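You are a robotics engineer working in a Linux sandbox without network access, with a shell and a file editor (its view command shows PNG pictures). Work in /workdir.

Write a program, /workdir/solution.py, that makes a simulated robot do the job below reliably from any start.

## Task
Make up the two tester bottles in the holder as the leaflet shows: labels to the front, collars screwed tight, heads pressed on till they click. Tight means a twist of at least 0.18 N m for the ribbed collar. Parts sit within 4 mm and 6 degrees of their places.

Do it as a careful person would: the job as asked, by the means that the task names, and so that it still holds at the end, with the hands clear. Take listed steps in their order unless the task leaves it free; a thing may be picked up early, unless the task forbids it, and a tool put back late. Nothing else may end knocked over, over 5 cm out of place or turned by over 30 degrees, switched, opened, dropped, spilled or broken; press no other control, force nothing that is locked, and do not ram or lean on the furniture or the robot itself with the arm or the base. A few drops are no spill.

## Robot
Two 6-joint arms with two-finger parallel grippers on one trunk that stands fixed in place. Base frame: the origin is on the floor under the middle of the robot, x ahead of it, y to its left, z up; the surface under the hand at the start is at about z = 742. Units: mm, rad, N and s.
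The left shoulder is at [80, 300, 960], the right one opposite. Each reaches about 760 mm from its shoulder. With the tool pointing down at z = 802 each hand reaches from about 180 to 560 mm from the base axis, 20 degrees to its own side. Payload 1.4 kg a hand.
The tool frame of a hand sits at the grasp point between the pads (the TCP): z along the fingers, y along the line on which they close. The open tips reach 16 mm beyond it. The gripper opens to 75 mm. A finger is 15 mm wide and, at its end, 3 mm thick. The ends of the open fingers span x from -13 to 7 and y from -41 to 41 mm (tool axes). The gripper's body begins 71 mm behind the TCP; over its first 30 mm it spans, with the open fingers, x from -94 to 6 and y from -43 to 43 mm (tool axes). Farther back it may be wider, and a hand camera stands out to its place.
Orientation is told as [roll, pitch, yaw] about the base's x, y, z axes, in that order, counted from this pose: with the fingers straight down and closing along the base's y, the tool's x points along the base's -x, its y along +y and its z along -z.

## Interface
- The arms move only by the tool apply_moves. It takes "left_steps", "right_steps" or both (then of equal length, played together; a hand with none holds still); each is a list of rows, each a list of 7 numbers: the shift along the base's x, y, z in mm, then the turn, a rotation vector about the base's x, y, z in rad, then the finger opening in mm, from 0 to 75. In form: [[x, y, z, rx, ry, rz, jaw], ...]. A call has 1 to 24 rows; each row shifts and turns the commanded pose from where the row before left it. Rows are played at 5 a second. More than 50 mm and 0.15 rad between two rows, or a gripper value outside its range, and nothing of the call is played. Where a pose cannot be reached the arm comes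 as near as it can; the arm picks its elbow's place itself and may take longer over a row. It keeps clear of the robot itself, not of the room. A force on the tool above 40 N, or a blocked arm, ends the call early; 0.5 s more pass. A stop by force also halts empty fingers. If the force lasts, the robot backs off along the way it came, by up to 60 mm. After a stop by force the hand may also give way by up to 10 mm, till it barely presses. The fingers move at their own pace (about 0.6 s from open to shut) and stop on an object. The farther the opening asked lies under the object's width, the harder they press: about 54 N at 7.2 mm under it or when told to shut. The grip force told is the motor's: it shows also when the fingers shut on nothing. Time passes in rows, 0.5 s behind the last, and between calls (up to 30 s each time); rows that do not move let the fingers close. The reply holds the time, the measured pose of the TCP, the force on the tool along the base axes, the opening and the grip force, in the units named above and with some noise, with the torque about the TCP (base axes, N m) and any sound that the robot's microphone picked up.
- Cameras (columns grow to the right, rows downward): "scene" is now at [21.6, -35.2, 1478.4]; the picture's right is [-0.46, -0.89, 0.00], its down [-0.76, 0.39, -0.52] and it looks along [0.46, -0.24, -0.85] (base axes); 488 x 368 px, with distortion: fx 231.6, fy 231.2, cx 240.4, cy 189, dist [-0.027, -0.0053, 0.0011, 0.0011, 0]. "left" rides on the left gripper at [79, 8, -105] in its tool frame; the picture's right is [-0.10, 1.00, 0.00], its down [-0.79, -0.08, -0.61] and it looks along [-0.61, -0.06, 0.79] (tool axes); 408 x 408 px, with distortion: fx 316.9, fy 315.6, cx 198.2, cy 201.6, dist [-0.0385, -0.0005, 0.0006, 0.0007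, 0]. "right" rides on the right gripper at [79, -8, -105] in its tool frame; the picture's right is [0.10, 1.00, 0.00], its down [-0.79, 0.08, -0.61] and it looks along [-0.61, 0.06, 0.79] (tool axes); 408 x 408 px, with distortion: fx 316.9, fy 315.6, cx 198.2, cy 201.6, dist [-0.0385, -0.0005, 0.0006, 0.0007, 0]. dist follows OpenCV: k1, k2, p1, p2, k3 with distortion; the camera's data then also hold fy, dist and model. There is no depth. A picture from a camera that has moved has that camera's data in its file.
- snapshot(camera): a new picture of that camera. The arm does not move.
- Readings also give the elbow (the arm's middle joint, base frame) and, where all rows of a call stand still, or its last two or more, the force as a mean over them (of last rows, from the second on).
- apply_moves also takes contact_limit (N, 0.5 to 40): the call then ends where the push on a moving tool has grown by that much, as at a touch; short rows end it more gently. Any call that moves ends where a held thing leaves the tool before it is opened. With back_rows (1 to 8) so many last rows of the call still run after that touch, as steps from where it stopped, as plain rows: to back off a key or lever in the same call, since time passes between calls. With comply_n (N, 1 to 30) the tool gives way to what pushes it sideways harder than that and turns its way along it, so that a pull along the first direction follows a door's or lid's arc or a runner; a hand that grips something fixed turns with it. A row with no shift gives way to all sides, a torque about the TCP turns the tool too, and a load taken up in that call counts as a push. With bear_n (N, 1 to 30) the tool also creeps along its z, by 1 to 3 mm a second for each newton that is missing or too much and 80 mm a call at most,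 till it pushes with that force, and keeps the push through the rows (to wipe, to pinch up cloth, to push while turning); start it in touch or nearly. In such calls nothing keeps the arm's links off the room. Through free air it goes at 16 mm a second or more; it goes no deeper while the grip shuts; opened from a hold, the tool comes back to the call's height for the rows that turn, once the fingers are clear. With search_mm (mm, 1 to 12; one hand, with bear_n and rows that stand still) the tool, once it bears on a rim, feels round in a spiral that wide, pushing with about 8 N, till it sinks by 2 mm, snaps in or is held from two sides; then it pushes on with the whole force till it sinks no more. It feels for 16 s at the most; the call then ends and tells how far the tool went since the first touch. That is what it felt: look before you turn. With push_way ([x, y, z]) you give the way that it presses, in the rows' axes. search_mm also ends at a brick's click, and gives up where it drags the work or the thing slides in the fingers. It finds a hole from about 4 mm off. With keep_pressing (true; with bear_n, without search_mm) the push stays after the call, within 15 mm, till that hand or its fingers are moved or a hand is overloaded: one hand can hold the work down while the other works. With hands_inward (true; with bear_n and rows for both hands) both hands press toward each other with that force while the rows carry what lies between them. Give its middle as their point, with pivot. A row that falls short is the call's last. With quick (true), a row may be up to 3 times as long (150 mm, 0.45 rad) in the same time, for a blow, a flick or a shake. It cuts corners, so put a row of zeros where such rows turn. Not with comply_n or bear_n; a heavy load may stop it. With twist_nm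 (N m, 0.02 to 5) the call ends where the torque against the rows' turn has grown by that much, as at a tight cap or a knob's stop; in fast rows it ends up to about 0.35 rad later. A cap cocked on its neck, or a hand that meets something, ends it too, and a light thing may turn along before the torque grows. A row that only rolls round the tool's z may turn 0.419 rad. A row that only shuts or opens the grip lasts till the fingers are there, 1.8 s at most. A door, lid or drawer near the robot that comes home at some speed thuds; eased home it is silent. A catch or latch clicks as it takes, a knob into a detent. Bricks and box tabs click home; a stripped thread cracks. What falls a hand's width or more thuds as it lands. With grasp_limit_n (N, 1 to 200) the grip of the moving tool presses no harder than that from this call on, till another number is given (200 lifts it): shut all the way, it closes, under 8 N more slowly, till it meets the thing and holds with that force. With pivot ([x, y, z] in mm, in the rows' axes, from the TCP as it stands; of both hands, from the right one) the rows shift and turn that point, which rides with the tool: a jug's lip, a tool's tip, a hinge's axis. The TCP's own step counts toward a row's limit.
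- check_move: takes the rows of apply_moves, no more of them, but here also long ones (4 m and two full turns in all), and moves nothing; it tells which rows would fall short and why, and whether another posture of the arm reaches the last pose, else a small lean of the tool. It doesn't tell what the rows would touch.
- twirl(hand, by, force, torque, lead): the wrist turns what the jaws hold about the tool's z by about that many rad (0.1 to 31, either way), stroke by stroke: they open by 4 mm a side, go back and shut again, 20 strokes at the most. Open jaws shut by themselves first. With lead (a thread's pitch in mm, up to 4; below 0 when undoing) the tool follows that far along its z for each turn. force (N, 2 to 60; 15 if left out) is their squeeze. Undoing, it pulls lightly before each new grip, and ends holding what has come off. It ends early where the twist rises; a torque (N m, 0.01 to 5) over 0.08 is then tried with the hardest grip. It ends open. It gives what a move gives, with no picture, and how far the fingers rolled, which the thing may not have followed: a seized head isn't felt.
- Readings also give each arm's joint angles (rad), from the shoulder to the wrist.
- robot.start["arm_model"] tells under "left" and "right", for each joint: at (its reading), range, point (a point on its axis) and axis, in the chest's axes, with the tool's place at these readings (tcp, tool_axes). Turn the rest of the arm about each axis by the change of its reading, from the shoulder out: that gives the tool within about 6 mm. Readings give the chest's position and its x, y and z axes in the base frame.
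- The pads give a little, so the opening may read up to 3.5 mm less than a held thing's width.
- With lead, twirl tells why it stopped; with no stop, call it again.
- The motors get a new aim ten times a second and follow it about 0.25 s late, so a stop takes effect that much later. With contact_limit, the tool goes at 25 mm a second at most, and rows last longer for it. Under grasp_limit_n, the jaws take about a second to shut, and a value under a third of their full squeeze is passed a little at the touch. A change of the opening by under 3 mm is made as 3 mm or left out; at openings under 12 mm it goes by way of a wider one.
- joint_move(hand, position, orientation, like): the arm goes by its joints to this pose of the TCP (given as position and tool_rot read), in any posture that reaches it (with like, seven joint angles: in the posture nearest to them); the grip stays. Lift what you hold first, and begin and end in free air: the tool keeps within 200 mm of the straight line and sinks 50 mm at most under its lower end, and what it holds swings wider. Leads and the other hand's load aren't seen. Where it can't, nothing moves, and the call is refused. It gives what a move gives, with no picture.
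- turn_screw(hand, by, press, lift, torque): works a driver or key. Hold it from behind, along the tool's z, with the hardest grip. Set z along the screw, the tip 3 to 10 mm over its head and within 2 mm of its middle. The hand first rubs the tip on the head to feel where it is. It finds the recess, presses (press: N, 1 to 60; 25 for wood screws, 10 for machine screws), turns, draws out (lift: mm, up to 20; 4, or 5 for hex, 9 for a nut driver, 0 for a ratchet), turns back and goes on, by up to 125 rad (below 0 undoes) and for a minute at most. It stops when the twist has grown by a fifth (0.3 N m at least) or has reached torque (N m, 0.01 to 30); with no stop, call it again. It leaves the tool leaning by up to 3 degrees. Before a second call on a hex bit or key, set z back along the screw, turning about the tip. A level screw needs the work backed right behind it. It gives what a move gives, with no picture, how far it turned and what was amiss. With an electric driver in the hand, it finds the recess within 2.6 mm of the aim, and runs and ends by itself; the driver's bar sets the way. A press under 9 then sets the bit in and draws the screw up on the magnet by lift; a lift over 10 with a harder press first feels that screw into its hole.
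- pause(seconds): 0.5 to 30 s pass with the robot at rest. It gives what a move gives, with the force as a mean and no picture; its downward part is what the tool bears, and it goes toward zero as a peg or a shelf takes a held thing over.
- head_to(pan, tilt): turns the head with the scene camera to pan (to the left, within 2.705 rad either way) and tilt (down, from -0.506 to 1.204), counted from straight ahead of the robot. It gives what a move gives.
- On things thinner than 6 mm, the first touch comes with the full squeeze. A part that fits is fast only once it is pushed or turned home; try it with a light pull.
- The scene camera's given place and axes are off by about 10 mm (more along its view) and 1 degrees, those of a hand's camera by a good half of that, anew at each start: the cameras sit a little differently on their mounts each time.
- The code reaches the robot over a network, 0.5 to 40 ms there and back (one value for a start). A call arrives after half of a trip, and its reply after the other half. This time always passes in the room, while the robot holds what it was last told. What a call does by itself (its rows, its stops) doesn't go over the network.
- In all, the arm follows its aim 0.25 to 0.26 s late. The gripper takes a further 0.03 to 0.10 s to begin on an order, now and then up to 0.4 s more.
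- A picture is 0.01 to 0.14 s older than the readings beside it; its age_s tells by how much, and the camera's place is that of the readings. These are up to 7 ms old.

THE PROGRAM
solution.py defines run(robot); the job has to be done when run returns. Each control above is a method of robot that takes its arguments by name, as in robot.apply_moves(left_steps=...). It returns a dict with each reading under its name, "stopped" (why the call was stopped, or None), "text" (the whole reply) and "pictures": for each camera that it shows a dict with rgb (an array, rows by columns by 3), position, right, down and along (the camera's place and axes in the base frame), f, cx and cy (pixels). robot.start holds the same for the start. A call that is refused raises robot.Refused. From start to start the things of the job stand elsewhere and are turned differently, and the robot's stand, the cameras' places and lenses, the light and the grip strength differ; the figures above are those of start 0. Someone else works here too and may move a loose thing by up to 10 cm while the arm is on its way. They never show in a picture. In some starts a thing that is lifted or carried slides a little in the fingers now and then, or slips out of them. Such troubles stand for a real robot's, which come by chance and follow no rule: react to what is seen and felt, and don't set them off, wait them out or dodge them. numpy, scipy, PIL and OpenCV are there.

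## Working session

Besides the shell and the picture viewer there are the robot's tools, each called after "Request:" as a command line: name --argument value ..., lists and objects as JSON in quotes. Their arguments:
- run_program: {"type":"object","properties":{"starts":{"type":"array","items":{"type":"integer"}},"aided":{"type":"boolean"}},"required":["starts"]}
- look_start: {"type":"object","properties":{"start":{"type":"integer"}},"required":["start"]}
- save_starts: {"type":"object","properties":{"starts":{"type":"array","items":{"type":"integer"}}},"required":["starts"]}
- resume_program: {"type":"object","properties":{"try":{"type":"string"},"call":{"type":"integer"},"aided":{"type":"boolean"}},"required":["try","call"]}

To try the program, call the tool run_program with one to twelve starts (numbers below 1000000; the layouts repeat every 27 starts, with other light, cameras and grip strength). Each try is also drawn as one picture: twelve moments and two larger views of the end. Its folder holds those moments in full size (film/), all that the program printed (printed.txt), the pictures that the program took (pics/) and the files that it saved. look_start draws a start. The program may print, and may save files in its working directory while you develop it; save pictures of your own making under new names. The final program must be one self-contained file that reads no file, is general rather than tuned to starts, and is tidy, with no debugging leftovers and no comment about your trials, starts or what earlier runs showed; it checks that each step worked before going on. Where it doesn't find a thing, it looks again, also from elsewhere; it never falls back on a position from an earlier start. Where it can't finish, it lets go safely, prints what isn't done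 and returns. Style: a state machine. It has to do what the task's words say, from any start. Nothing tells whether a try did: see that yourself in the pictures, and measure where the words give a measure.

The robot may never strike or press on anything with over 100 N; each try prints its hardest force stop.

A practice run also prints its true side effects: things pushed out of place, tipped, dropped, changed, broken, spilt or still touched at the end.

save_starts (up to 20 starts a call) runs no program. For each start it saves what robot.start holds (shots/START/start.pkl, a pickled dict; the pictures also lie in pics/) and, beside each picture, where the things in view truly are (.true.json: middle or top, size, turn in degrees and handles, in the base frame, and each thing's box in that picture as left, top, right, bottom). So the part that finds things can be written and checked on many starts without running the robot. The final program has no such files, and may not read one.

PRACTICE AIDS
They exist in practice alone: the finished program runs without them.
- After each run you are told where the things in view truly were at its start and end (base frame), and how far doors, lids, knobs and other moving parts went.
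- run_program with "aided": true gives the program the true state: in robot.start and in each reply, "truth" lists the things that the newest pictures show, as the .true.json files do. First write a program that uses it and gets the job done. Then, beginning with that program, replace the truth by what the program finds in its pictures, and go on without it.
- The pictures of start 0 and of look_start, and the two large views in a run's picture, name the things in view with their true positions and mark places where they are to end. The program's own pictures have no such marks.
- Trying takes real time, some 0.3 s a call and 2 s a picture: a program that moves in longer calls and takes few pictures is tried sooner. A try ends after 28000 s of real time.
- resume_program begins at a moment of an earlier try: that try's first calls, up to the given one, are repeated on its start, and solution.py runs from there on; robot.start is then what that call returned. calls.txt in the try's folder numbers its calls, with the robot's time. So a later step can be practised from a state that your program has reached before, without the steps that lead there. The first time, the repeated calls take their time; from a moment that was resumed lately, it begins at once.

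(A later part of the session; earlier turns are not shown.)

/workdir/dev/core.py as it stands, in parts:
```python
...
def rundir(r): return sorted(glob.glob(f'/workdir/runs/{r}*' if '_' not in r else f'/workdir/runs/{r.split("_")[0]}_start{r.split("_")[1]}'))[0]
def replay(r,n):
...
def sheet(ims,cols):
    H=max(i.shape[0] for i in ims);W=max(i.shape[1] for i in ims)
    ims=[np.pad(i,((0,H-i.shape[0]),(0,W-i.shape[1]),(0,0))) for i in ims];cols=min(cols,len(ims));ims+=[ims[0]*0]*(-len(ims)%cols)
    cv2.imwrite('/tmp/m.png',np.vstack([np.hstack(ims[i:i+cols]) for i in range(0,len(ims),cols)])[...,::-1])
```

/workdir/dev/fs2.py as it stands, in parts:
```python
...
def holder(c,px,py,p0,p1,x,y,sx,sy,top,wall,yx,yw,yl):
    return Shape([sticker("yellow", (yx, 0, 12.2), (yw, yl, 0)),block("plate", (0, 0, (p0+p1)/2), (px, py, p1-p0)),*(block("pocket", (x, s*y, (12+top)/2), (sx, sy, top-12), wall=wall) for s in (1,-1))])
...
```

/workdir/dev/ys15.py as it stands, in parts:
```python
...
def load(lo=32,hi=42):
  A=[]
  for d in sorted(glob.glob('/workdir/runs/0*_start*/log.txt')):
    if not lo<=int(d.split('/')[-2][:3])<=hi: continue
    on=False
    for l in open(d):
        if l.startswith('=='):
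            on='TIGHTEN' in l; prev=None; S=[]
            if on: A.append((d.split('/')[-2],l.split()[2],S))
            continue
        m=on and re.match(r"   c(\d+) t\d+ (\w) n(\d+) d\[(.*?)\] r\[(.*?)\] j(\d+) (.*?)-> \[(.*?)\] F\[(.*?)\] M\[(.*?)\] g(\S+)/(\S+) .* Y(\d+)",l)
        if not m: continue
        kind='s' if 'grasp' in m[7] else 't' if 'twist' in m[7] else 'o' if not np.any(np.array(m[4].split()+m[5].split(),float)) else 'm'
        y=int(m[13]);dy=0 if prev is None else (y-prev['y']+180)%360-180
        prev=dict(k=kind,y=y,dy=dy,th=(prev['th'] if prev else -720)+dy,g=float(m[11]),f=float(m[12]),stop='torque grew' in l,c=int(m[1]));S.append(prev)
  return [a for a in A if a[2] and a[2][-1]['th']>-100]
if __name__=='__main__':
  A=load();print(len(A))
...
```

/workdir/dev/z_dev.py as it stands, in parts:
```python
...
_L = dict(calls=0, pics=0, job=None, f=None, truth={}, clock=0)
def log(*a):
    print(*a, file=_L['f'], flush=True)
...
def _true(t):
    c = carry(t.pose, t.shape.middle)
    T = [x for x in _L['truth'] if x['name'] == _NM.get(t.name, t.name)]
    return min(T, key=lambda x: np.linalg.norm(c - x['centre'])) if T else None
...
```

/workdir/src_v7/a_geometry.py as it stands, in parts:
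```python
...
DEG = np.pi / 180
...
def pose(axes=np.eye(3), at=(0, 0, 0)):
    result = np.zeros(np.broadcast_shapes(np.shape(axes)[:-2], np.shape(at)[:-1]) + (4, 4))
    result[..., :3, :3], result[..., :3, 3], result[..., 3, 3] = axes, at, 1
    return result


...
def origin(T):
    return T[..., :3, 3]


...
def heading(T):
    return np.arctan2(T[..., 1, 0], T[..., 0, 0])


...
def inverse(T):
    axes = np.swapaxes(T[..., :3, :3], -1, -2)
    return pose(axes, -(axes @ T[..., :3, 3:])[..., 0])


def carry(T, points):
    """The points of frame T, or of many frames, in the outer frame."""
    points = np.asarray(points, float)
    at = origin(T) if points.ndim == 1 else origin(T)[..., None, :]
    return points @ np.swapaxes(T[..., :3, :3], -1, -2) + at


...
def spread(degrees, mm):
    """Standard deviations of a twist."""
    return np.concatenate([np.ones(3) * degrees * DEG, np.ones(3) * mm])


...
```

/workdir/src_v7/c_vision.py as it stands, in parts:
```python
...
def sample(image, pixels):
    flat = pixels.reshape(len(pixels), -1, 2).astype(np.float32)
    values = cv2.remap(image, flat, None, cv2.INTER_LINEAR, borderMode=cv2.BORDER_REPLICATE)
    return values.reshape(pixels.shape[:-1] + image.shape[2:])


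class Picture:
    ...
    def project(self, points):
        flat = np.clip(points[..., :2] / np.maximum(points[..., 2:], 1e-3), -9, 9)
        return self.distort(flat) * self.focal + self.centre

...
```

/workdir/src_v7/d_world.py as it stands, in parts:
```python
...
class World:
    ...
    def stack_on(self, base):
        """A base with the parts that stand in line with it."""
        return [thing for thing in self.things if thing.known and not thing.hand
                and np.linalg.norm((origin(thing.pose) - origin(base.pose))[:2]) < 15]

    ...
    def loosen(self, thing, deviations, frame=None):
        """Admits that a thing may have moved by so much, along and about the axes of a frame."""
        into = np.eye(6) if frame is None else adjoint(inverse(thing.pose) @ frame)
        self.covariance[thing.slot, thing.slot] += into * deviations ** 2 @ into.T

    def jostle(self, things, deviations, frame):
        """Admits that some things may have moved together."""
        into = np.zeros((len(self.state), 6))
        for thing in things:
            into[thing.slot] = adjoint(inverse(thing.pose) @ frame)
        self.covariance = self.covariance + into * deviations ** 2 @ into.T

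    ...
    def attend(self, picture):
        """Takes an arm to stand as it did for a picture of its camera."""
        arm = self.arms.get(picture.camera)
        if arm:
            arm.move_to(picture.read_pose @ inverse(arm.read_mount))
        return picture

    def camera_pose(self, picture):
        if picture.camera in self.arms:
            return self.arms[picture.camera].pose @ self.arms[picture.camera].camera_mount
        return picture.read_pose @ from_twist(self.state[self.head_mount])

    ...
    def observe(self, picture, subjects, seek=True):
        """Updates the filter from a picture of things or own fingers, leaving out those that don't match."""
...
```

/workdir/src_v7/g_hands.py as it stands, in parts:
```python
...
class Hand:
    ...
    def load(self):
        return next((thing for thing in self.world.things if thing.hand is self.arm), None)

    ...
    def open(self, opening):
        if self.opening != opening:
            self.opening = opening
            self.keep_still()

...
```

```bash
cd /workdir && cat src/d_world.py | sed -n 1,400p
```

```text
# --------------------------------------------------------------------------------------- world

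BENCH_FRONT, BENCH_MIDDLE = 170.0, 450 * X
COLOURS = ("green", "pink")


class Thing:
    """Something on the bench. Its pose counts from the hand that holds it, or else from the room."""

    def __init__(self, world, name, shape):
        self.world, self.name, self.shape = world, name, shape
        self.slot = world.allot(np.zeros(6))
        self.nominal, self.hand, self.known = np.eye(4), None, False

    @property
    def local(self):
        return self.nominal @ from_twist(self.world.state[self.slot])

    @property
    def pose(self):
        return self.hand.pose @ self.local if self.hand else self.local

    def bodies(self):
        return [(self.shape, self.pose)]

    def jacobian(self):
        result = self.hand.jacobian() if self.hand else np.zeros((6, len(self.world.state)))
        result[:, self.slot] = adjoint(self.pose)
        return result


class Arm:
    """An arm's readings and the errors that lie between them and its true pose."""
    PLAY = np.array([0.08, 0.08, 0.1, 0.14, 0.14, 0.2]) * DEG
    SAG_PER_NM = np.array([0, 0.02, 0.02, 0.33, 0.8, 0]) * DEG

    def __init__(self, world, name, start):
        self.world, self.name, self.side = world, name, 1 if name == "left" else -1
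        self.zeros = world.allot(np.array([1, 1, 1, 2.5, 2.5, 2.5]) * DEG)
        self.sag = world.allot(np.array([0, 0.05, 0.08, 0.3, 0.5, 0]) * DEG)
        self.play = world.allot(self.PLAY)
        self.footing = world.allot(spread((0.4, 0.8, 0.4), 8))
        self.mount = world.allot(spread(0.35, (4, 4, 7)))
        self.foot = shift(SHOULDER_AXIS * [1, self.side, 1])
        self.joints = None
        self.take_readings(start)
        self.read_mount = inverse(self.read_pose) @ Picture(name, start["pictures"][name]).read_pose

    def take_readings(self, reply):
        axes = Rotation.from_euler("xyz", reply[self.name + "_tool_rot"]).as_matrix()
        self.gap = reply[self.name + "_finger_gap"]
        self.move_to(pose(axes, reply[self.name + "_position"]) @ POINTING_DOWN)

    def move_to(self, read_pose):
        joints = joints_for(self.side, read_pose)
        if self.joints is not None:
            travel = np.abs(joints - self.joints)
            self.world.fade(self.play, self.PLAY, np.exp(-(travel + 0.3 * travel.max()) / 0.15 - 0.004))
        self.read_pose, self.joints = read_pose, joints

    def joint_errors(self, joints):
        state = self.world.state
        return state[self.zeros] + state[self.play] + (self.SAG_PER_NM + state[self.sag]) * gravity_torques(self.side, joints)

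    def stand(self):
        return self.foot @ from_twist(self.world.state[self.footing]) @ inverse(self.foot)

    def frames(self, joints):
        """True frames of the links and the tool at these joint readings."""
        stand = self.stand()
        return [stand @ frame for frame in link_frames(self.side, joints + self.joint_errors(joints))]

    def solve(self, tool):
        """Joint readings at which the tool truly has this pose."""
        joints = joints_for(self.side, inverse(self.stand()) @ tool)
        return joints - self.joint_errors(joints - self.world.state[self.zeros])

    @property
    def pose(self):
        return self.frames(self.joints)[-1]

    def bearing(self, point):
        x, y, _ = point - origin(self.foot)
        return np.arctan2(y, x)

    @property
    def camera_mount(self):
        return self.read_mount @ from_twist(self.world.state[self.mount])

    def bulk_at(self, joints, gap):
        _, *links, tool = self.frames(joints)
        fingers = [(shape, tool @ shift(side * gap / 2 * Y)) for side, shape in FINGERS.items()]
        return [*fingers, (PALM, tool), (HAND_CAMERA, tool), *zip(LINKS, links)]

    def bulk(self):
        return self.bulk_at(self.joints, self.gap)

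    def bodies(self):
        """The fingers, whose outline the arm's own camera is set by."""
        return self.bulk()[:2]

    def joint_twists(self):
        frames = self.frames(self.joints)
        axes = (-self.side * Z, Y, Y, Y, -self.side * X, -self.side * Z)
        return np.column_stack([adjoint(frame)[:, :3] @ axis for frame, axis in zip(frames[:5] + frames[4:5], axes)])

    def jacobian(self):
        by_joint = self.joint_twists()
        result = np.zeros((6, len(self.world.state)))
        result[:, self.zeros] = result[:, self.play] = by_joint
        result[:, self.sag] = by_joint * gravity_torques(self.side, self.joints)
        result[:, self.footing] = adjoint(self.foot)
        return result


@dataclass
class Match:
    """How many edge points of a thing were due in a picture, and what share of them was there."""
    due: int = 0
    share: float = 0.0

    @property
    def sure(self):
        return self.due >= 15 and self.share >= 0.66

    @property
    def good(self):
        return self.due >= 10 and self.share >= 0.55

    @property
    def bad(self):
        return self.due >= 10 and self.share < 0.4


class World:
    """Kalman filter over the errors of arms and cameras and the poses of the things."""

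    def __init__(self, start):
        self.state, self.covariance = np.zeros(0), np.zeros((0, 0))
        self.random = np.random.default_rng(0)
        self.arms = {name: Arm(self, name, start) for name in ("left", "right")}
        self.head_mount = self.allot(spread(0.9, (7, 7, 12)))
        self.things = []
        self.table = self.add("table", TABLE)
        self.holder = self.add("holder", HOLDER)
        self.bottle_board = self.add("bottle board", BOTTLE_BOARD)
        self.pump_board = self.add("pump board", PUMP_BOARD)
        self.floor_heights = {self.holder: PLATE_TOP, self.bottle_board: BOARD_TOP, self.pump_board: BOARD_TOP}
        self.bottles = [self.add(colour + " bottle", bottle_shape(colour)) for colour in COLOURS]
        self.rings = [self.add(colour + " ring", ring_shape(colour)) for colour in COLOURS]
        self.pumps, self.collars, self.heads = ([self.add(name, shape) for _ in COLOURS] for name, shape in
                                                (("pump", PUMP), ("collar", COLLAR), ("head", HEAD)))
        self.put(self.table, shift(742 * Z), spread(0, (0, 0, 8)))

    def allot(self, deviations):
        first = len(self.state)
        self.state = np.pad(self.state, (0, len(deviations)))
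        self.covariance = np.diag(np.concatenate([np.diag(self.covariance), deviations ** 2]))
        return slice(first, len(self.state))

    def add(self, name, shape):
        self.things.append(Thing(self, name, shape))
        return self.things[-1]

    def other(self, arm):
        return self.arms["right" if arm.side > 0 else "left"]

    def stack_on(self, base):
        """A base with the parts that stand in line with it."""
        return [thing for thing in self.things if thing.known and not thing.hand
                and np.linalg.norm((origin(thing.pose) - origin(base.pose))[:2]) < 15]

    def remember(self):
        return self.state.copy(), self.covariance.copy(), [(t.nominal, t.hand, t.known) for t in self.things]

    def recall(self, memory):
        self.state, self.covariance = memory[0].copy(), memory[1].copy()
        for thing, kept in zip(self.things, memory[2]):
            thing.nominal, thing.hand, thing.known = kept

    def fade(self, slot, deviations, kept):
        self.state[slot] *= kept
        self.covariance[slot] *= kept[:, None]
        self.covariance[:, slot] *= kept
        self.covariance[slot, slot] += np.diag(deviations ** 2 * (1 - kept ** 2))

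    def loosen(self, thing, deviations, frame=None):
        """Admits that a thing may have moved by so much, along and about the axes of a frame."""
        into = np.eye(6) if frame is None else adjoint(inverse(thing.pose) @ frame)
        self.covariance[thing.slot, thing.slot] += into * deviations ** 2 @ into.T

    def jostle(self, things, deviations, frame):
        """Admits that some things may have moved together."""
        into = np.zeros((len(self.state), 6))
        for thing in things:
            into[thing.slot] = adjoint(inverse(thing.pose) @ frame)
        self.covariance = self.covariance + into * deviations ** 2 @ into.T

    def put(self, thing, at, deviations, beside=None, hand=None, frame=None):
        """Takes a thing to be at a pose, known that well from another thing or arm, or from the room."""
        follows = beside.jacobian() if beside else np.zeros((6, len(self.state)))
        change = np.eye(len(self.state))
        change[thing.slot] = adjoint(inverse(at)) @ (follows - hand.jacobian() if hand else follows)
        self.covariance = change @ self.covariance @ change.T
        self.state[thing.slot] = 0
        thing.nominal, thing.hand, thing.known = inverse(hand.pose) @ at if hand else at, hand, True
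        self.loosen(thing, deviations, frame)

    def lose(self, thing, near=None):
        """Takes a thing to be missing; its pose only tells where to begin the search."""
        self.put(thing, thing.pose if near is None else near, spread(0, 0))
        thing.known = False

    def on_bench(self, spots):
        """Whether spots lie on the clear part of the bench, between the robot and the leaflet."""
        behind = (spots - origin(self.holder.pose)[:2]) @ self.holder.pose[:2, 0] * self.holder.known
        return (spots[..., 0] > BENCH_FRONT) & (behind < BACKDROP.corners[:, 0].min() - 20)

    @staticmethod
    def edge_of(fixture, points):
        """How far points lie outside a fixture's nearest side, and which way that side faces."""
        sides = fixture.shape.box[[0, 1, 3, 4]] @ inverse(fixture.pose)
        beyond = points @ sides[:, :3].T + sides[:, 3]
        return beyond.max(-1), sides[beyond.argmax(-1), :3]

    def riders(self, fixture):
        """The parts that stand on a fixture or hang in it."""
        return [thing for thing in self.things if fixture.known and fixture in self.floor_heights and thing.known
                and len(thing.shape.balls) and not thing.hand and self.edge_of(fixture, origin(thing.pose))[0] < 0]

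    def stands_loose(self, thing):
        """Whether a thing rests on the table or on a board, and not in a seat or a hand."""
        return not thing.hand and carry(thing.pose, thing.shape.corners)[:, 2].min() < origin(self.table.pose)[2] + BOARD_TOP + 2

    def is_sunk(self, thing):
        """Whether a thing's pose is impossible because it lies well inside a fixture."""
        centres, radii = carry(thing.pose, thing.shape.balls[:, :3]), thing.shape.balls[:, 3]
        return any(fixture.known and np.any(fixture.shape.distance(carry(inverse(fixture.pose), centres)) < radii - 6)
                   for fixture in self.floor_heights)

    def resting(self, shape, attitudes, spots, headings):
        """Poses of a shape that lies in these attitudes with its middle over these spots: on the table,
        on a fixture, or propped on a fixture's edge."""
        ground = np.column_stack([spots, np.full(len(spots), origin(self.table.pose)[2])])
        poses = shift(ground) @ turn(Z, headings) @ attitudes
        radius = shape.corners[:, 1].max()
        for fixture, height in self.floor_heights.items():
            if fixture.known and len(shape.balls):
                beyond, outward = self.edge_of(fixture, ground)
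                propped = (0 < beyond) & (beyond < radius) & (tilt(poses) < 0.1) & shape.round
                slope = propped * np.arctan(height / (0.9 * radius + np.abs(beyond)))
                rise = np.where(beyond <= 0, height, radius * np.sin(slope))
                poses = stepped(poses, np.hstack([np.cross(Z, outward) * slope[:, None], np.outer(rise, Z)]))
        return poses

    def set_down(self, thing, at, mm):
        """Takes a thing to rest about there; only upright and away from the fixtures' edges it is surely level."""
        length = np.ptp(thing.shape.corners, axis=0).max()
        propped = length < 60 and any(fixture.known and -7 < self.edge_of(fixture, origin(at))[0] < 25 for fixture in self.floor_heights)
        sway, rise = (min(10, 500 / length), 3) if propped or tilt(at) > 0.02 else (0.1, 0.15)
        self.put(thing, at, spread((sway, sway, 20), (mm, mm, rise)), self.table, frame=shift(carry(at, thing.shape.middle)))

    def relative(self, thing, other, frame):
        return adjoint(inverse(frame)) @ (thing.jacobian() - other.jacobian())

    def doubt(self, thing, other, frame):
        """Standard deviations of a thing's pose against another, as a twist in a frame."""
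        rows = self.relative(thing, other, frame)
        return np.sqrt(np.maximum(np.diag(rows @ self.covariance @ rows.T), 0))

    def tie(self, thing, other, at, deviations, frame=None):
        """Uses the knowledge that another thing keeps this one so near to a pose."""
        frame = at if frame is None else frame
        rows = self.relative(thing, other, frame)
        error = to_twist(inverse(frame) @ at @ inverse(thing.pose) @ frame)
        gain = self.covariance @ rows.T @ np.linalg.inv(rows @ self.covariance @ rows.T + np.diag(deviations ** 2))
        self.state = self.state + gain @ error
        self.covariance = self.covariance - gain @ rows @ self.covariance

    def attend(self, picture):
        """Takes an arm to stand as it did for a picture of its camera."""
        arm = self.arms.get(picture.camera)
        if arm:
            arm.move_to(picture.read_pose @ inverse(arm.read_mount))
        return picture

    def camera_pose(self, picture):
        if picture.camera in self.arms:
            return self.arms[picture.camera].pose @ self.arms[picture.camera].camera_mount
        return picture.read_pose @ from_twist(self.state[self.head_mount])

    def camera_jacobian(self, picture):
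        arm = self.arms.get(picture.camera)
        result = arm.jacobian() if arm else np.zeros((6, len(self.state)))
        result[:, arm.mount if arm else self.head_mount] = adjoint(self.camera_pose(picture))
        return result

    def scenery(self, without=()):
        bodies = [(thing.shape, thing.pose) for thing in self.things if thing.known and thing not in without]
        return bodies + [(BACKDROP, self.holder.pose)] * self.holder.known

    def in_sight(self, camera, without=()):
        """All bodies that may show in a camera's pictures."""
        return self.scenery(without) + [body for arm in self.arms.values() for body in arm.bulk()
                                        if arm.name != camera or body[0] is not HAND_CAMERA]

    def outline(self, picture, subjects):
        """The subjects' outline, the subject of each of its points, and how the state moves the points."""
        bodies = [(index, body) for index, subject in enumerate(subjects) for body in subject.bodies()]
        outline = Outline(picture, self.camera_pose(picture), [body for _, body in bodies], self.in_sight(picture.camera),
                          [carry(arm.pose, (-15, 0, -18)) for arm in self.arms.values() if arm not in subjects])
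        subject_of = np.array([index for index, _ in bodies])[outline.owner]
        camera = self.camera_jacobian(picture)
        motion = np.zeros((len(outline), 2, len(self.state)))
        for index, subject in enumerate(subjects):
            motion[subject_of == index] = outline.by_twist[subject_of == index] @ (subject.jacobian() - camera)
        return outline, subject_of, motion

    def seek(self, picture, subjects):
        """Moves the state, within its doubt, to where the subjects roughly match the picture."""
        outline, subject_of, motion = self.outline(picture, subjects)
        share = np.minimum(1, 90 / np.bincount(subject_of, minlength=1).clip(1))[subject_of]
        rows = np.flatnonzero(self.random.random(len(outline)) < share)
        if len(rows) < 8:
            return
        values, vectors = np.linalg.eigh(self.covariance)
        root = vectors * np.sqrt(np.maximum(values, 0))
        moves, sizes, ways = np.linalg.svd(motion[rows].reshape(2 * len(rows), -1) @ root, full_matrices=False)
        moves, ways = (moves * sizes)[:, :12], ways[:12]
        pixels = np.percentile(np.abs(moves), 95, axis=0)
        if pixels[0] < 1:
            return
        trials = self.random.normal(size=(1200, 12)) * 1.3 * (pixels > 0.5)
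        for _ in range(7):
            trials[0] = trials.mean(0)
            width = np.max(trials.std(0) * pixels)
            placed = outline.pixel[rows] + (trials @ moves.T).reshape(len(trials), -1, 2)
            scores = outline.rough_match(rows, placed, np.clip(width / 3, 0.8, 5)).sum(1) - 0.5 * np.sum(trials ** 2, 1)
            best = trials[np.argsort(-scores)[:16]]
            if width < 1:
                break
            scatter = 0.45 * best.std(0) + 0.15 * trials.std(0)
            trials = best[self.random.integers(16, size=400) ** 2 // 16] + self.random.normal(size=(400, 12)) * scatter
        self.state = self.state + root @ (best[:4].mean(0) @ ways)

    def refine(self, picture, subjects, prior, width):
        """One robust step of the iterated update. Gives the pictures's information and the matches."""
        outline, subject_of, motion = self.outline(picture, subjects)
        size = len(self.state)
        if not len(outline):
            return np.zeros((size, size)), [Match() for _ in subjects]
        offsets, merits = outline.crossings(width)
        member = subject_of[:, None] == np.arange(len(subjects))
        swelling = member * outline.outward[:, None]
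        rows = np.hstack([np.einsum("ni,nij->nj", outline.normal, motion), swelling])
        covariance = np.pad(self.covariance, (0, len(subjects)))
        covariance[size:, size:] = np.eye(len(subjects)) * 0.2 ** 2
        variance = (0.25 ** 2 + (0.15 * picture.focal[0] / outline.reach) ** 2) * (2 + member.sum(0) / 25)[subject_of]
        change = np.pad(self.state - prior, (0, len(subjects)))
        offsets = offsets + (rows @ change)[:, None]
        each = np.arange(len(outline))
        for tolerance in np.geomspace(width / 2, 0.6, 5):
            misses = offsets - (rows @ change)[:, None]
            slack = np.hypot(tolerance, 0.25 * picture.focal[0] / outline.reach)
            votes = merits / (1 + (misses / slack[:, None]) ** 2 / 2) ** 2
            pick = votes.argmax(1)
            weighted = rows.T * (votes[each, pick] / variance)
            information = weighted @ rows
            change = covariance @ np.linalg.solve(np.eye(len(change)) + information @ covariance,
                                                  weighted @ offsets[each, pick])
        self.state = prior + change[:size]
        found = np.minimum(votes[each, pick] / 0.4, 1)
        own = information[size:, size:] + np.linalg.inv(covariance[size:, size:])
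        information = information[:size, :size] - information[:size, size:] @ np.linalg.solve(own, information[size:, :size])
        return information, [Match(int(m.sum()), float(found[m].sum() / max(m.sum(), 1))) for m in member.T]

    def observe(self, picture, subjects, seek=True):
        """Updates the filter from a picture of things or own fingers, leaving out those that don't match."""
        prior, matches = self.state, {}
        while subjects:
            if seek:
                self.seek(picture, subjects)
            for width in (5, 3, 3) if seek else (7, 5, 3, 3):
                information, found = self.refine(picture, subjects, prior, width)
            matches.update(zip(subjects, found))
            doubtful = [s for s in subjects if matches[s].due and not matches[s].good]
            if not doubtful:
                updated = self.covariance @ np.linalg.inv(np.eye(len(prior)) + information @ self.covariance)
                self.covariance = (updated + updated.T) / 2
                break
            self.state = prior
            subjects = [s for s in subjects if matches[s].good]
        return matches
```

```bash
cd /workdir && cat > dev/r1.py <<'E'
exec(open('/workdir/dev/core.py').read())
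ims=[]
for n in (190,191,192,193,194,195):
    job,pic=replay('052_223',n)
    im=cv2.resize(pic.rgb[::-1,::-1],None,fx=1.2,fy=1.2,interpolation=cv2.INTER_CUBIC)
    ims.append(im)
sheet(ims,3)
E
python3 dev/r1.py
```

```text
(no output)
```

View /tmp/m.png

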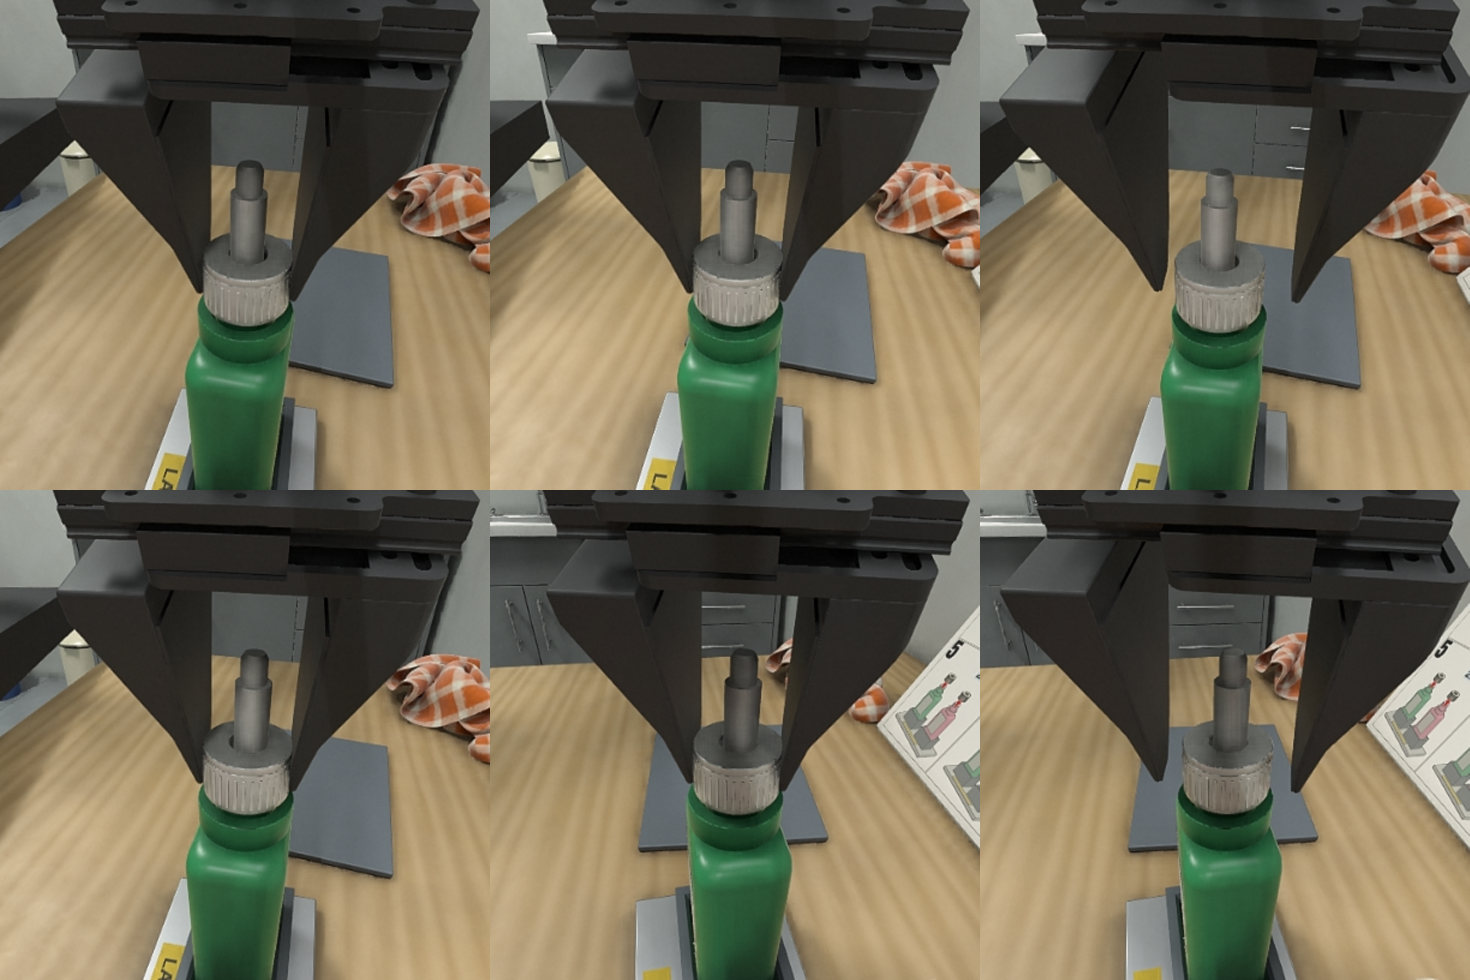

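```bash
cd /workdir && grep -n "COLLAR" src/b_shapes.py; cat > dev/r2.py <<'E'
exec(open('/workdir/dev/core.py').read())
import sys,re
from multiprocessing import Pool
def events(r):
    E=[l.split() for l in open(rundir(r)+'/log.txt') if l.startswith('@@')]
    E=[(e[1],int(e[2]),int(e[4][1:])) for e in E]
    G=[[E[0]]]
    for a,b in zip(E,E[1:]):
        (G.append([b]) if b[1]-a[1]>1 else G[-1].append(b))
    return G
AZ=np.arange(-70,70.1,.5)*DEG; HZ=np.arange(0,20.1,.5)
def work(a):
    r,g=a
    job,pic=replay(r,g[0][1]);w=job.world;step=job.step;out=[]
    for tag,n,Yv in g:
        j2,pic=replay(r,n);_L['job']=job
        arm=w.arms[pic.camera];arm.gap=j2.world.arms[pic.camera].gap
        w.attend(pic)
        w.jostle(w.stack_on(step.base),spread((.5,.5,2),(.7,.7,0.1)),step.base.pose)
        w.loosen(step.part,spread(0,.2))
        m=w.observe(pic,[t for t in w.things if t.known and t is not w.table])
        cam=w.camera_pose(pic)
        F=pose(step.base.pose[:3,:3],origin(step.part.pose))
        e=carry(inverse(F),origin(cam));a0=np.arctan2(e[1],e[0])
        P=np.stack(np.broadcast_arrays(16*np.cos(AZ+a0)[None],16*np.sin(AZ+a0)[None],HZ[:,None]),-1)
        px=pic.project(carry(inverse(cam)@F,P.reshape(-1,3))).reshape(P.shape[:2]+(2,))
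        raw=np.log(pic.rgb.astype(np.float32)+12).mean(2)
        T=sample(pic.tone,px)[...,0]; R=sample(raw,px)
        a_,b_=_true(step.part),_true(step.base)
        out.append(dict(tag=tag,n=n,Y=(b_['yaw']-a_['yaw'])%360,by=b_['yaw'],cy=a_['yaw'],a0=a0,T=T,R=R,hb=heading(step.base.pose)/DEG,hh=heading(w.holder.pose)/DEG,m=(m[step.part].share,m[step.base].share),e=e))
    return r,out
if __name__=='__main__':
    J=[(r,g) for r in ['052_'+s for s in '9128 223 64 205 221 9118'.split()] for g in events(r)]
    pickle.dump(Pool(6).map(work,J),open('/tmp/ribs.pkl','wb'))
E
nproc; time python3 dev/r2.py
```

```text
190:COLLAR = Shape([barrel("white", 0, 18, 16, bore=13, rims=(True, False)),
2
real	2m0.096s
user	3m47.458s
sys	0m6.518s
```

```bash
cd /workdir && cat > dev/r3.py <<'E'
import pickle,numpy as np,cv2
D=pickle.load(open('/tmp/ribs.pkl','rb'))
cols=[]
for r,o in D[::2]:
    cols.append(np.vstack([np.pad(np.clip((x['R'][::-1]-np.median(x['R']))*400+128,0,255),2) for x in o[:22]]))
cv2.imwrite('/tmp/m.png',np.hstack(cols).astype('u1'))
AZ=np.arange(-70,70.1,.5)*np.pi/180
for r,o in D:
    K=np.arange(20,80,2);S=0
    for x in o:
        p=x['R'][6:30].mean(0);p=p-cv2.GaussianBlur(p[None],(0,0),12)[0];win=np.clip(np.cos(AZ*90/55),0,1)
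        S=S+np.abs(np.exp(1j*K[:,None]*AZ)@(p*win))/win.sum()
    print(r,(S/len(o)*1000).round().astype(int))
print(K)
E
python3 dev/r3.py
```

```text
052_9128 [ 2  2  2  2  3  4  9  6  6 11  5  2  2  1  1  1  1  1  1  1  1  2  2  1
  5  8  5  4  5  2]
052_9128 [ 1  1  1  1  2  2 11 17 13  4  3  2  1  1  1  1  1  1  1  1  1  1  1  2
  6  8  6  2  1  1]
052_223 [ 3  2  3  3  4  4 13 17 11  5  4  3  2  2  2  2  2  2  2  2  2  3  3  5
 10 11  7  4  3  2]
052_223 [ 2  2  2  2  3  3 11 14  8  4  6  4  2  2  2  2  2  2  2  2  2  2  2  4
  9  9  5  2  3  2]
052_64 [ 2  2  2  2  4  4  8 15 14  7  2  1  2  2  1  1  1  1  1  1  1  1  1  3
  4  5  4  2  1  1]
052_64 [ 1  2  2  2  3  2 11 15 12  6  2  2  2  1  1  1  1  1  1  1  1  1  1  1
  3  4  3  1  1  0]
052_205 [ 2  2  2  2  3  4 12 10  7 12  6  2  2  2  2  2  1  1  1  1  1  1  3  2
  7 12  9  6  6  3]
052_205 [ 2  2  2  1  2  3 10 14  9  4  3  2  2  1  1  1  1  1  0  1  1  1  1  2
  4  5  3  1  1  0]
052_221 [ 2  2  2  2  3  3 10 13  9  4  3  2  1  2  1  1  1  1  1  1  1  1  1  3
  6  7  4  2  1  1]
052_221 [ 2  2  2  2  2  4 11 14  8  5  5  2  2  1  1  1  1  1  1  1  1  1  2  3
  7  8  5  2  2  1]
052_9118 [ 2  2  2  2  3  3  8  5  7 12  6  2  2  2  2  2  1  1  1  1  1  1  2  3
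  6 10  7  5  6  3]
052_9118 [2 2 2 2 1 4 8 7 3 5 3 1 1 1 1 1 1 1 1 1 1 1 1 1 2 3 2 1 1 0]
[20 22 24 26 28 30 32 34 36 38 40 42 44 46 48 50 52 54 56 58 60 62 64 66
 68 70 72 74 76 78]
```

View /tmp/m.png

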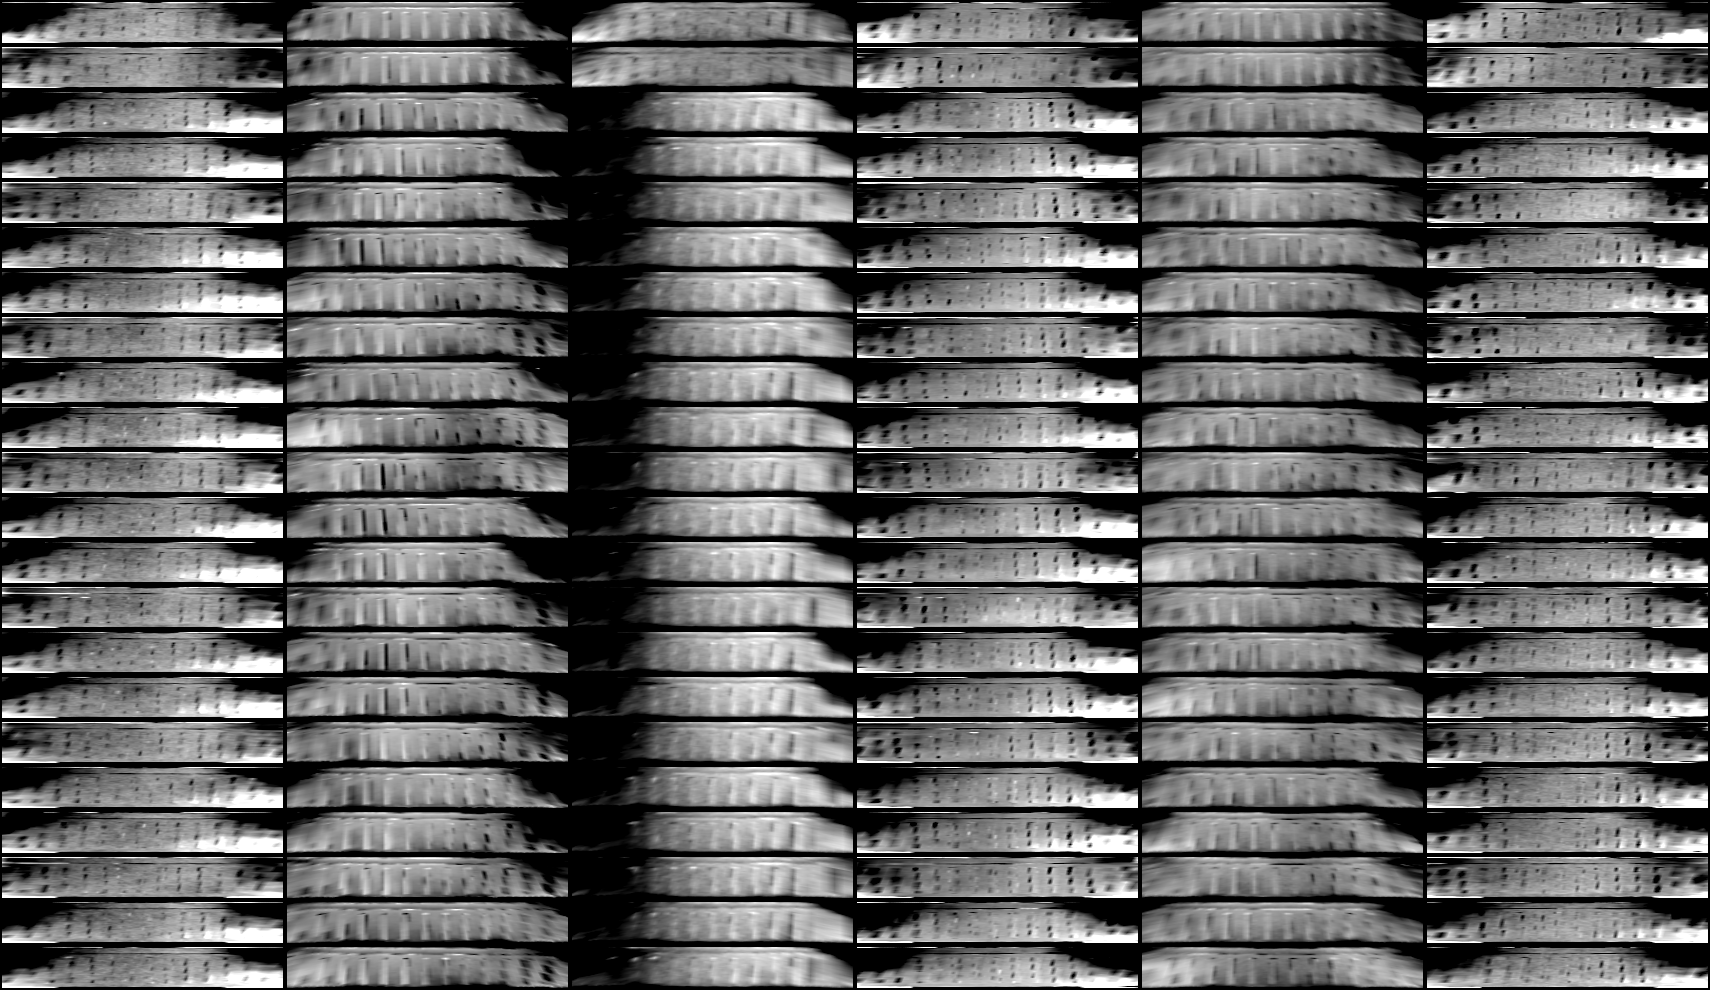

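```bash
cd /workdir && cat > dev/r4.py <<'E'
import pickle,numpy as np,cv2,sys
D=pickle.load(open('/tmp/ribs.pkl','rb'))
AZ=np.arange(-70,70.1,.5)
def prof(x):
    p=x['R'][6:30].mean(0);p=p-cv2.GaussianBlur(p[None],(0,0),6)[0];return p*np.clip(np.cos(np.radians(AZ*90/60)),0,1)**.5
def sh(a,b,ref):
    pa,pb=prof(a),prof(b);S=np.arange(-5,5.01,.1)
    off=np.degrees(b['a0']-a['a0'])+(ref=='holder')*(b['hb']-b['hh']-a['hb']+a['hh'])
    off=(off+5)%10-5
    c=np.array([pb@np.interp(AZ+(off+s)*1.03,AZ,pa) for s in S])/np.linalg.norm(pa)/np.linalg.norm(pb)
    return S[c.argmax()],c.max()
A=[]
for r,o in D:
    L=[]
    for a,b in zip(o,o[1:]):
        d=(b['Y']-a['Y']+180)%360-180;s,c=sh(a,b,'bottle');s2,_=sh(a,b,'holder');d2=-((b['cy']-a['cy']+180)%360-180)
        A.append((b['tag']=='o',d,(s-d+5)%10-5,(s2-d2+5)%10-5,c,(b['hb']-a['hb'])-((b['by']-a['by']+180)%360-180),s))
        L.append(f"{b['tag']}{d:.0f}:{s:.1f}")
    print(r,' '.join(L))
A=np.array(A)
for k in (0,1):
    B=A[A[:,0]==k];print(k,len(B),B[:,2].std(),B[:,3].std(),np.percentile(B[:,4],[1,10,50]),B[:,5].std())
E
python3 dev/r4.py
```

```text
052_9128 o0:0.1 s0:-0.7 T3:3.0 o0:-0.1 s0:1.1 T2:2.7 o0:-0.4 s0:0.1 T1:0.4 o-1:-0.7 s1:-0.3 T0:0.9 o0:-0.5 s0:0.1 T1:0.8 o0:-0.4 s0:0.4 T4:2.9 o-1:-0.3 s0:0.8 T1:0.4 o0:-0.3 s0:0.3 T0:0.3 o-1:-0.6 s0:0.3 T24:2.7 o0:-0.2 s0:0.3 T1:2.4 o0:-0.7 s1:-0.2 T0:0.2 o-1:0.3 s0:-0.6 T1:0.4 o0:0.2 s-1:-0.4 T1:0.2 o0:0.2
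052_9128 o0:0.7 s0:-0.6 T0:0.8 o0:-0.3 s0:-0.3 T1:0.6 o0:-0.0 s0:0.3 T0:1.0 o0:-0.8 s-8:3.9 T6:-3.9 o0:-0.8 s1:-0.0 T-1:1.2 o0:-0.7 s1:1.3 T2:2.7 o0:-0.4 s0:1.3 T2:1.3 o0:0.3 s0:0.2 T1:-0.0 o0:0.2 s0:-0.8 T1:1.0 o0:-0.7 s-28:-0.2 T19:-0.5 o0:0.6 s-4:-4.9 T10:-0.6 o0:-0.2 s0:0.5 T8:-0.5 o0:0.2 s1:-1.1 T0:-0.4 o0:-0.9
052_223 o0:0.6 s-5:4.5 T1:0.1 o0:0.2 s0:1.1 T3:3.4 o0:0.5 s-1:0.5 T4:2.2 o0:-0.7 s-9:2.8 T3:1.5 o0:-0.1 s-13:-3.6 T12:4.4 o1:-0.4 s-16:4.5 T15:-5.0 o0:0.8 s-14:-2.2 T14:1.8 o-18:2.3 s0:1.5 T19:-3.3 o0:-0.4 s0:2.1 T5:4.0 o0:0.7 s1:0.5 T-1:1.6 o0:0.4 s0:-0.9 T0:1.7 o0:0.2 s0:-1.3 T2:1.6 o-27:0.9 s0:0.6 T19:-1.9 o0:-2.9
052_223 o-1:0.7 s0:-0.6 T1:-0.0 o0:1.1 s0:-0.9 T0:0.4 o1:0.3 s0:0.5 T0:-0.7 o0:-0.6 s0:0.6 T0:0.1 o1:0.5 s-1:0.4 T1:-0.0 o0:0.3 s0:-0.8 T0:0.1 o0:1.2 s0:-1.3 T1:0.1 o-1:1.2 s1:-0.1 T1:-0.0 o0:-0.5 s-1:1.5 T1:0.1 o0:-1.0 s1:2.2 T0:-0.1 o0:-1.1 s0:1.7 T1:-0.1 o0:-0.7 s0:0.8 T1:0.3 o0:0.3 s0:1.0 T0:-0.1 o0:-0.7
052_64 o0:-0.4 s0:-4.2 T0:0.4 o0:-0.0 s0:-0.0 T1:0.4 o0:-0.1 s0:0.1 T0:0.4 o0:-0.2 s0:-0.0 T0:-0.0 o0:0.2 s0:-0.1 T1:0.2 o0:-0.0 s0:0.1 T0:-0.1 o0:-0.1 s0:0.4 T0:0.1 o0:-0.5 s0:0.2 T0:-0.1 o0:0.1 s0:0.1 T0:-0.0 o0:0.3 s0:-0.3 T0:0.1 o0:0.3 s0:0.4 T1:0.2 o0:-0.0 s0:-0.0 T0:0.3 o0:0.2 s0:-0.0 T0:0.5 o0:0.1
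052_64 o0:-0.0 s0:0.6 T2:1.4 o0:-0.0 s0:-0.3 T2:2.4 o0:0.2 s0:0.2 T1:0.8 o0:-0.1 s0:-0.0 T1:1.5 o0:0.2 s-6:3.6 T0:-0.0 o0:0.7 s0:-0.2 T2:1.5 o0:0.4 s0:-0.3 T0:-0.2 o0:0.2 s0:-0.3 T0:0.4 o0:0.6 s0:-0.2 T0:0.5 o0:0.2 s0:-0.0 T3:1.9 o0:0.5 s0:-0.2 T0:0.8 o0:0.4 s0:-0.1 T1:0.8 o0:0.4 s0:-0.5 T1:1.7 o0:-0.0
052_205 o0:-0.4 s0:1.3 T4:4.0 o0:-0.2 s0:-0.4 T1:1.5 o0:-0.0 s0:0.3 T1:0.6 o0:-0.2 s0:-0.7 T13:3.0 o0:-0.5 s0:0.1 T1:0.5 o0:-0.4 s0:0.7 T0:0.4 o0:-0.0 s0:-0.2 T0:0.6 o-1:-0.6 s-5:1.9 T-1:0.8 o1:0.5 s-1:0.2 T0:0.3 o1:-0.2 s0:-0.4 T0:0.3 o0:-0.1 s0:-0.5 T4:4.1 o0:0.1 s-10:0.4 T1:-0.0 o-31:-0.3 s0:0.1 T18:-2.1 o0:0.2
052_205 o0:-0.2 s0:-0.0 T1:-0.8 o0:1.9 s0:0.2 T4:4.9 o1:-0.1 s-1:-0.0 T1:-0.0 o0:-1.4 s0:1.8 T1:0.4 o0:0.7 s0:-1.4 T1:-0.5 o-1:2.2 s0:-0.6 T1:-0.7 o0:0.1 s0:2.2 T1:0.7 o0:-0.7 s0:0.6 T6:-4.1 o0:0.2 s0:0.2 T0:-0.4 o0:-1.4 s0:1.5 T2:-0.2 o0:1.8 s0:0.4 T5:4.3 o-1:0.2 s0:-0.1 T0:0.3 o0:0.1 s0:0.2 T1:-0.3 o-1:0.2
052_221 o0:-0.0 s-7:2.8 T5:3.9 o0:-0.4 s0:0.7 T2:3.6 o0:-0.5 s1:-0.1 T1:0.9 o0:-0.1 s0:0.1 T0:1.4 o0:-0.6 s1:-0.9 T2:2.6 o-1:-0.2 s0:0.6 T1:0.9 o0:-0.8 s0:1.1 T3:2.7 o0:-0.1 s0:0.6 T0:-0.2 o0:1.0 s0:-0.3 T2:1.2 o-1:-0.4 s0:-0.0 T1:0.4 o0:-0.0 s0:0.2 T1:1.0 o-1:0.4 s0:-0.1 T1:0.2 o0:0.2 s0:-0.6 T0:-0.1 o0:0.2
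052_221 o0:-0.0 s0:1.4 T2:0.8 o0:-0.9 s0:0.9 T2:1.2 o0:-1.2 s0:1.3 T4:3.4 o0:-0.1 s0:-0.1 T7:-2.3 o0:-0.1 s0:-0.1 T0:-0.3 o0:-0.3 s0:2.0 T0:0.2 o0:-0.2 s0:0.5 T1:-0.4 o-1:-0.6 s0:0.6 T1:-0.2 o-1:-0.1 s0:-0.4 T1:-0.2 o0:0.1 s0:0.3 T0:-0.2 o0:-0.4 s0:0.4 T15:4.1 o0:0.4 s0:0.2 T0:0.5 o0:-0.6 s-1:0.9 T0:0.2 o1:-0.7
052_9118 o-14:-4.0 s0:1.7 T7:-3.4 o-1:-0.2 s-12:-2.5 T12:2.0 o0:-0.2 s-14:-3.3 T15:-4.7 o-5:2.5 s-1:0.2 T8:-3.1 o0:0.2 s0:0.6 T4:4.7 o0:-0.0 s0:-0.1 T1:1.4 o0:-0.1 s0:0.2 T-1:-0.8 o-12:-0.6 s-8:-0.8 T17:-2.5 o0:1.1 s-12:-1.6 T10:0.9 o0:-0.4 s0:-0.8 T3:2.1 o0:-0.0 s-8:2.6 T5:-3.4 o0:-1.0 s-9:1.1 T8:-3.0 o0:0.4 s-4:4.2 T3:4.9 o0:-0.1
052_9118 o-27:4.4 s0:-2.0 T25:-3.3 o-1:-1.5 s0:0.4 T2:-0.2 o0:-0.0 s-16:-4.6 T12:1.4 o0:0.4 s-3:-3.2 T3:0.6 o-33:-1.1 s0:-1.1 T31:1.9 o0:0.5 s0:0.7 T2:0.8 o0:0.1 s-6:-1.5 T4:1.1 o0:-1.6 s0:2.2 T5:2.7 o0:-0.3 s-5:-4.0 T2:2.2 o0:0.2 s0:0.2 T1:0.7 o0:0.2 s0:1.6 T1:0.8 o0:-0.5 s1:0.6 T1:0.1 o0:-0.5 s0:2.7 T13:1.1 o0:-0.1
0 312 1.0567126387625183 0.6442775687810729 [0.55122058 0.7119944  0.84734681] 0.8926542290857555
1 168 0.7936361109752935 0.4990037552287811 [0.55822149 0.70072081 0.85273096] 0.5970783899613146
```

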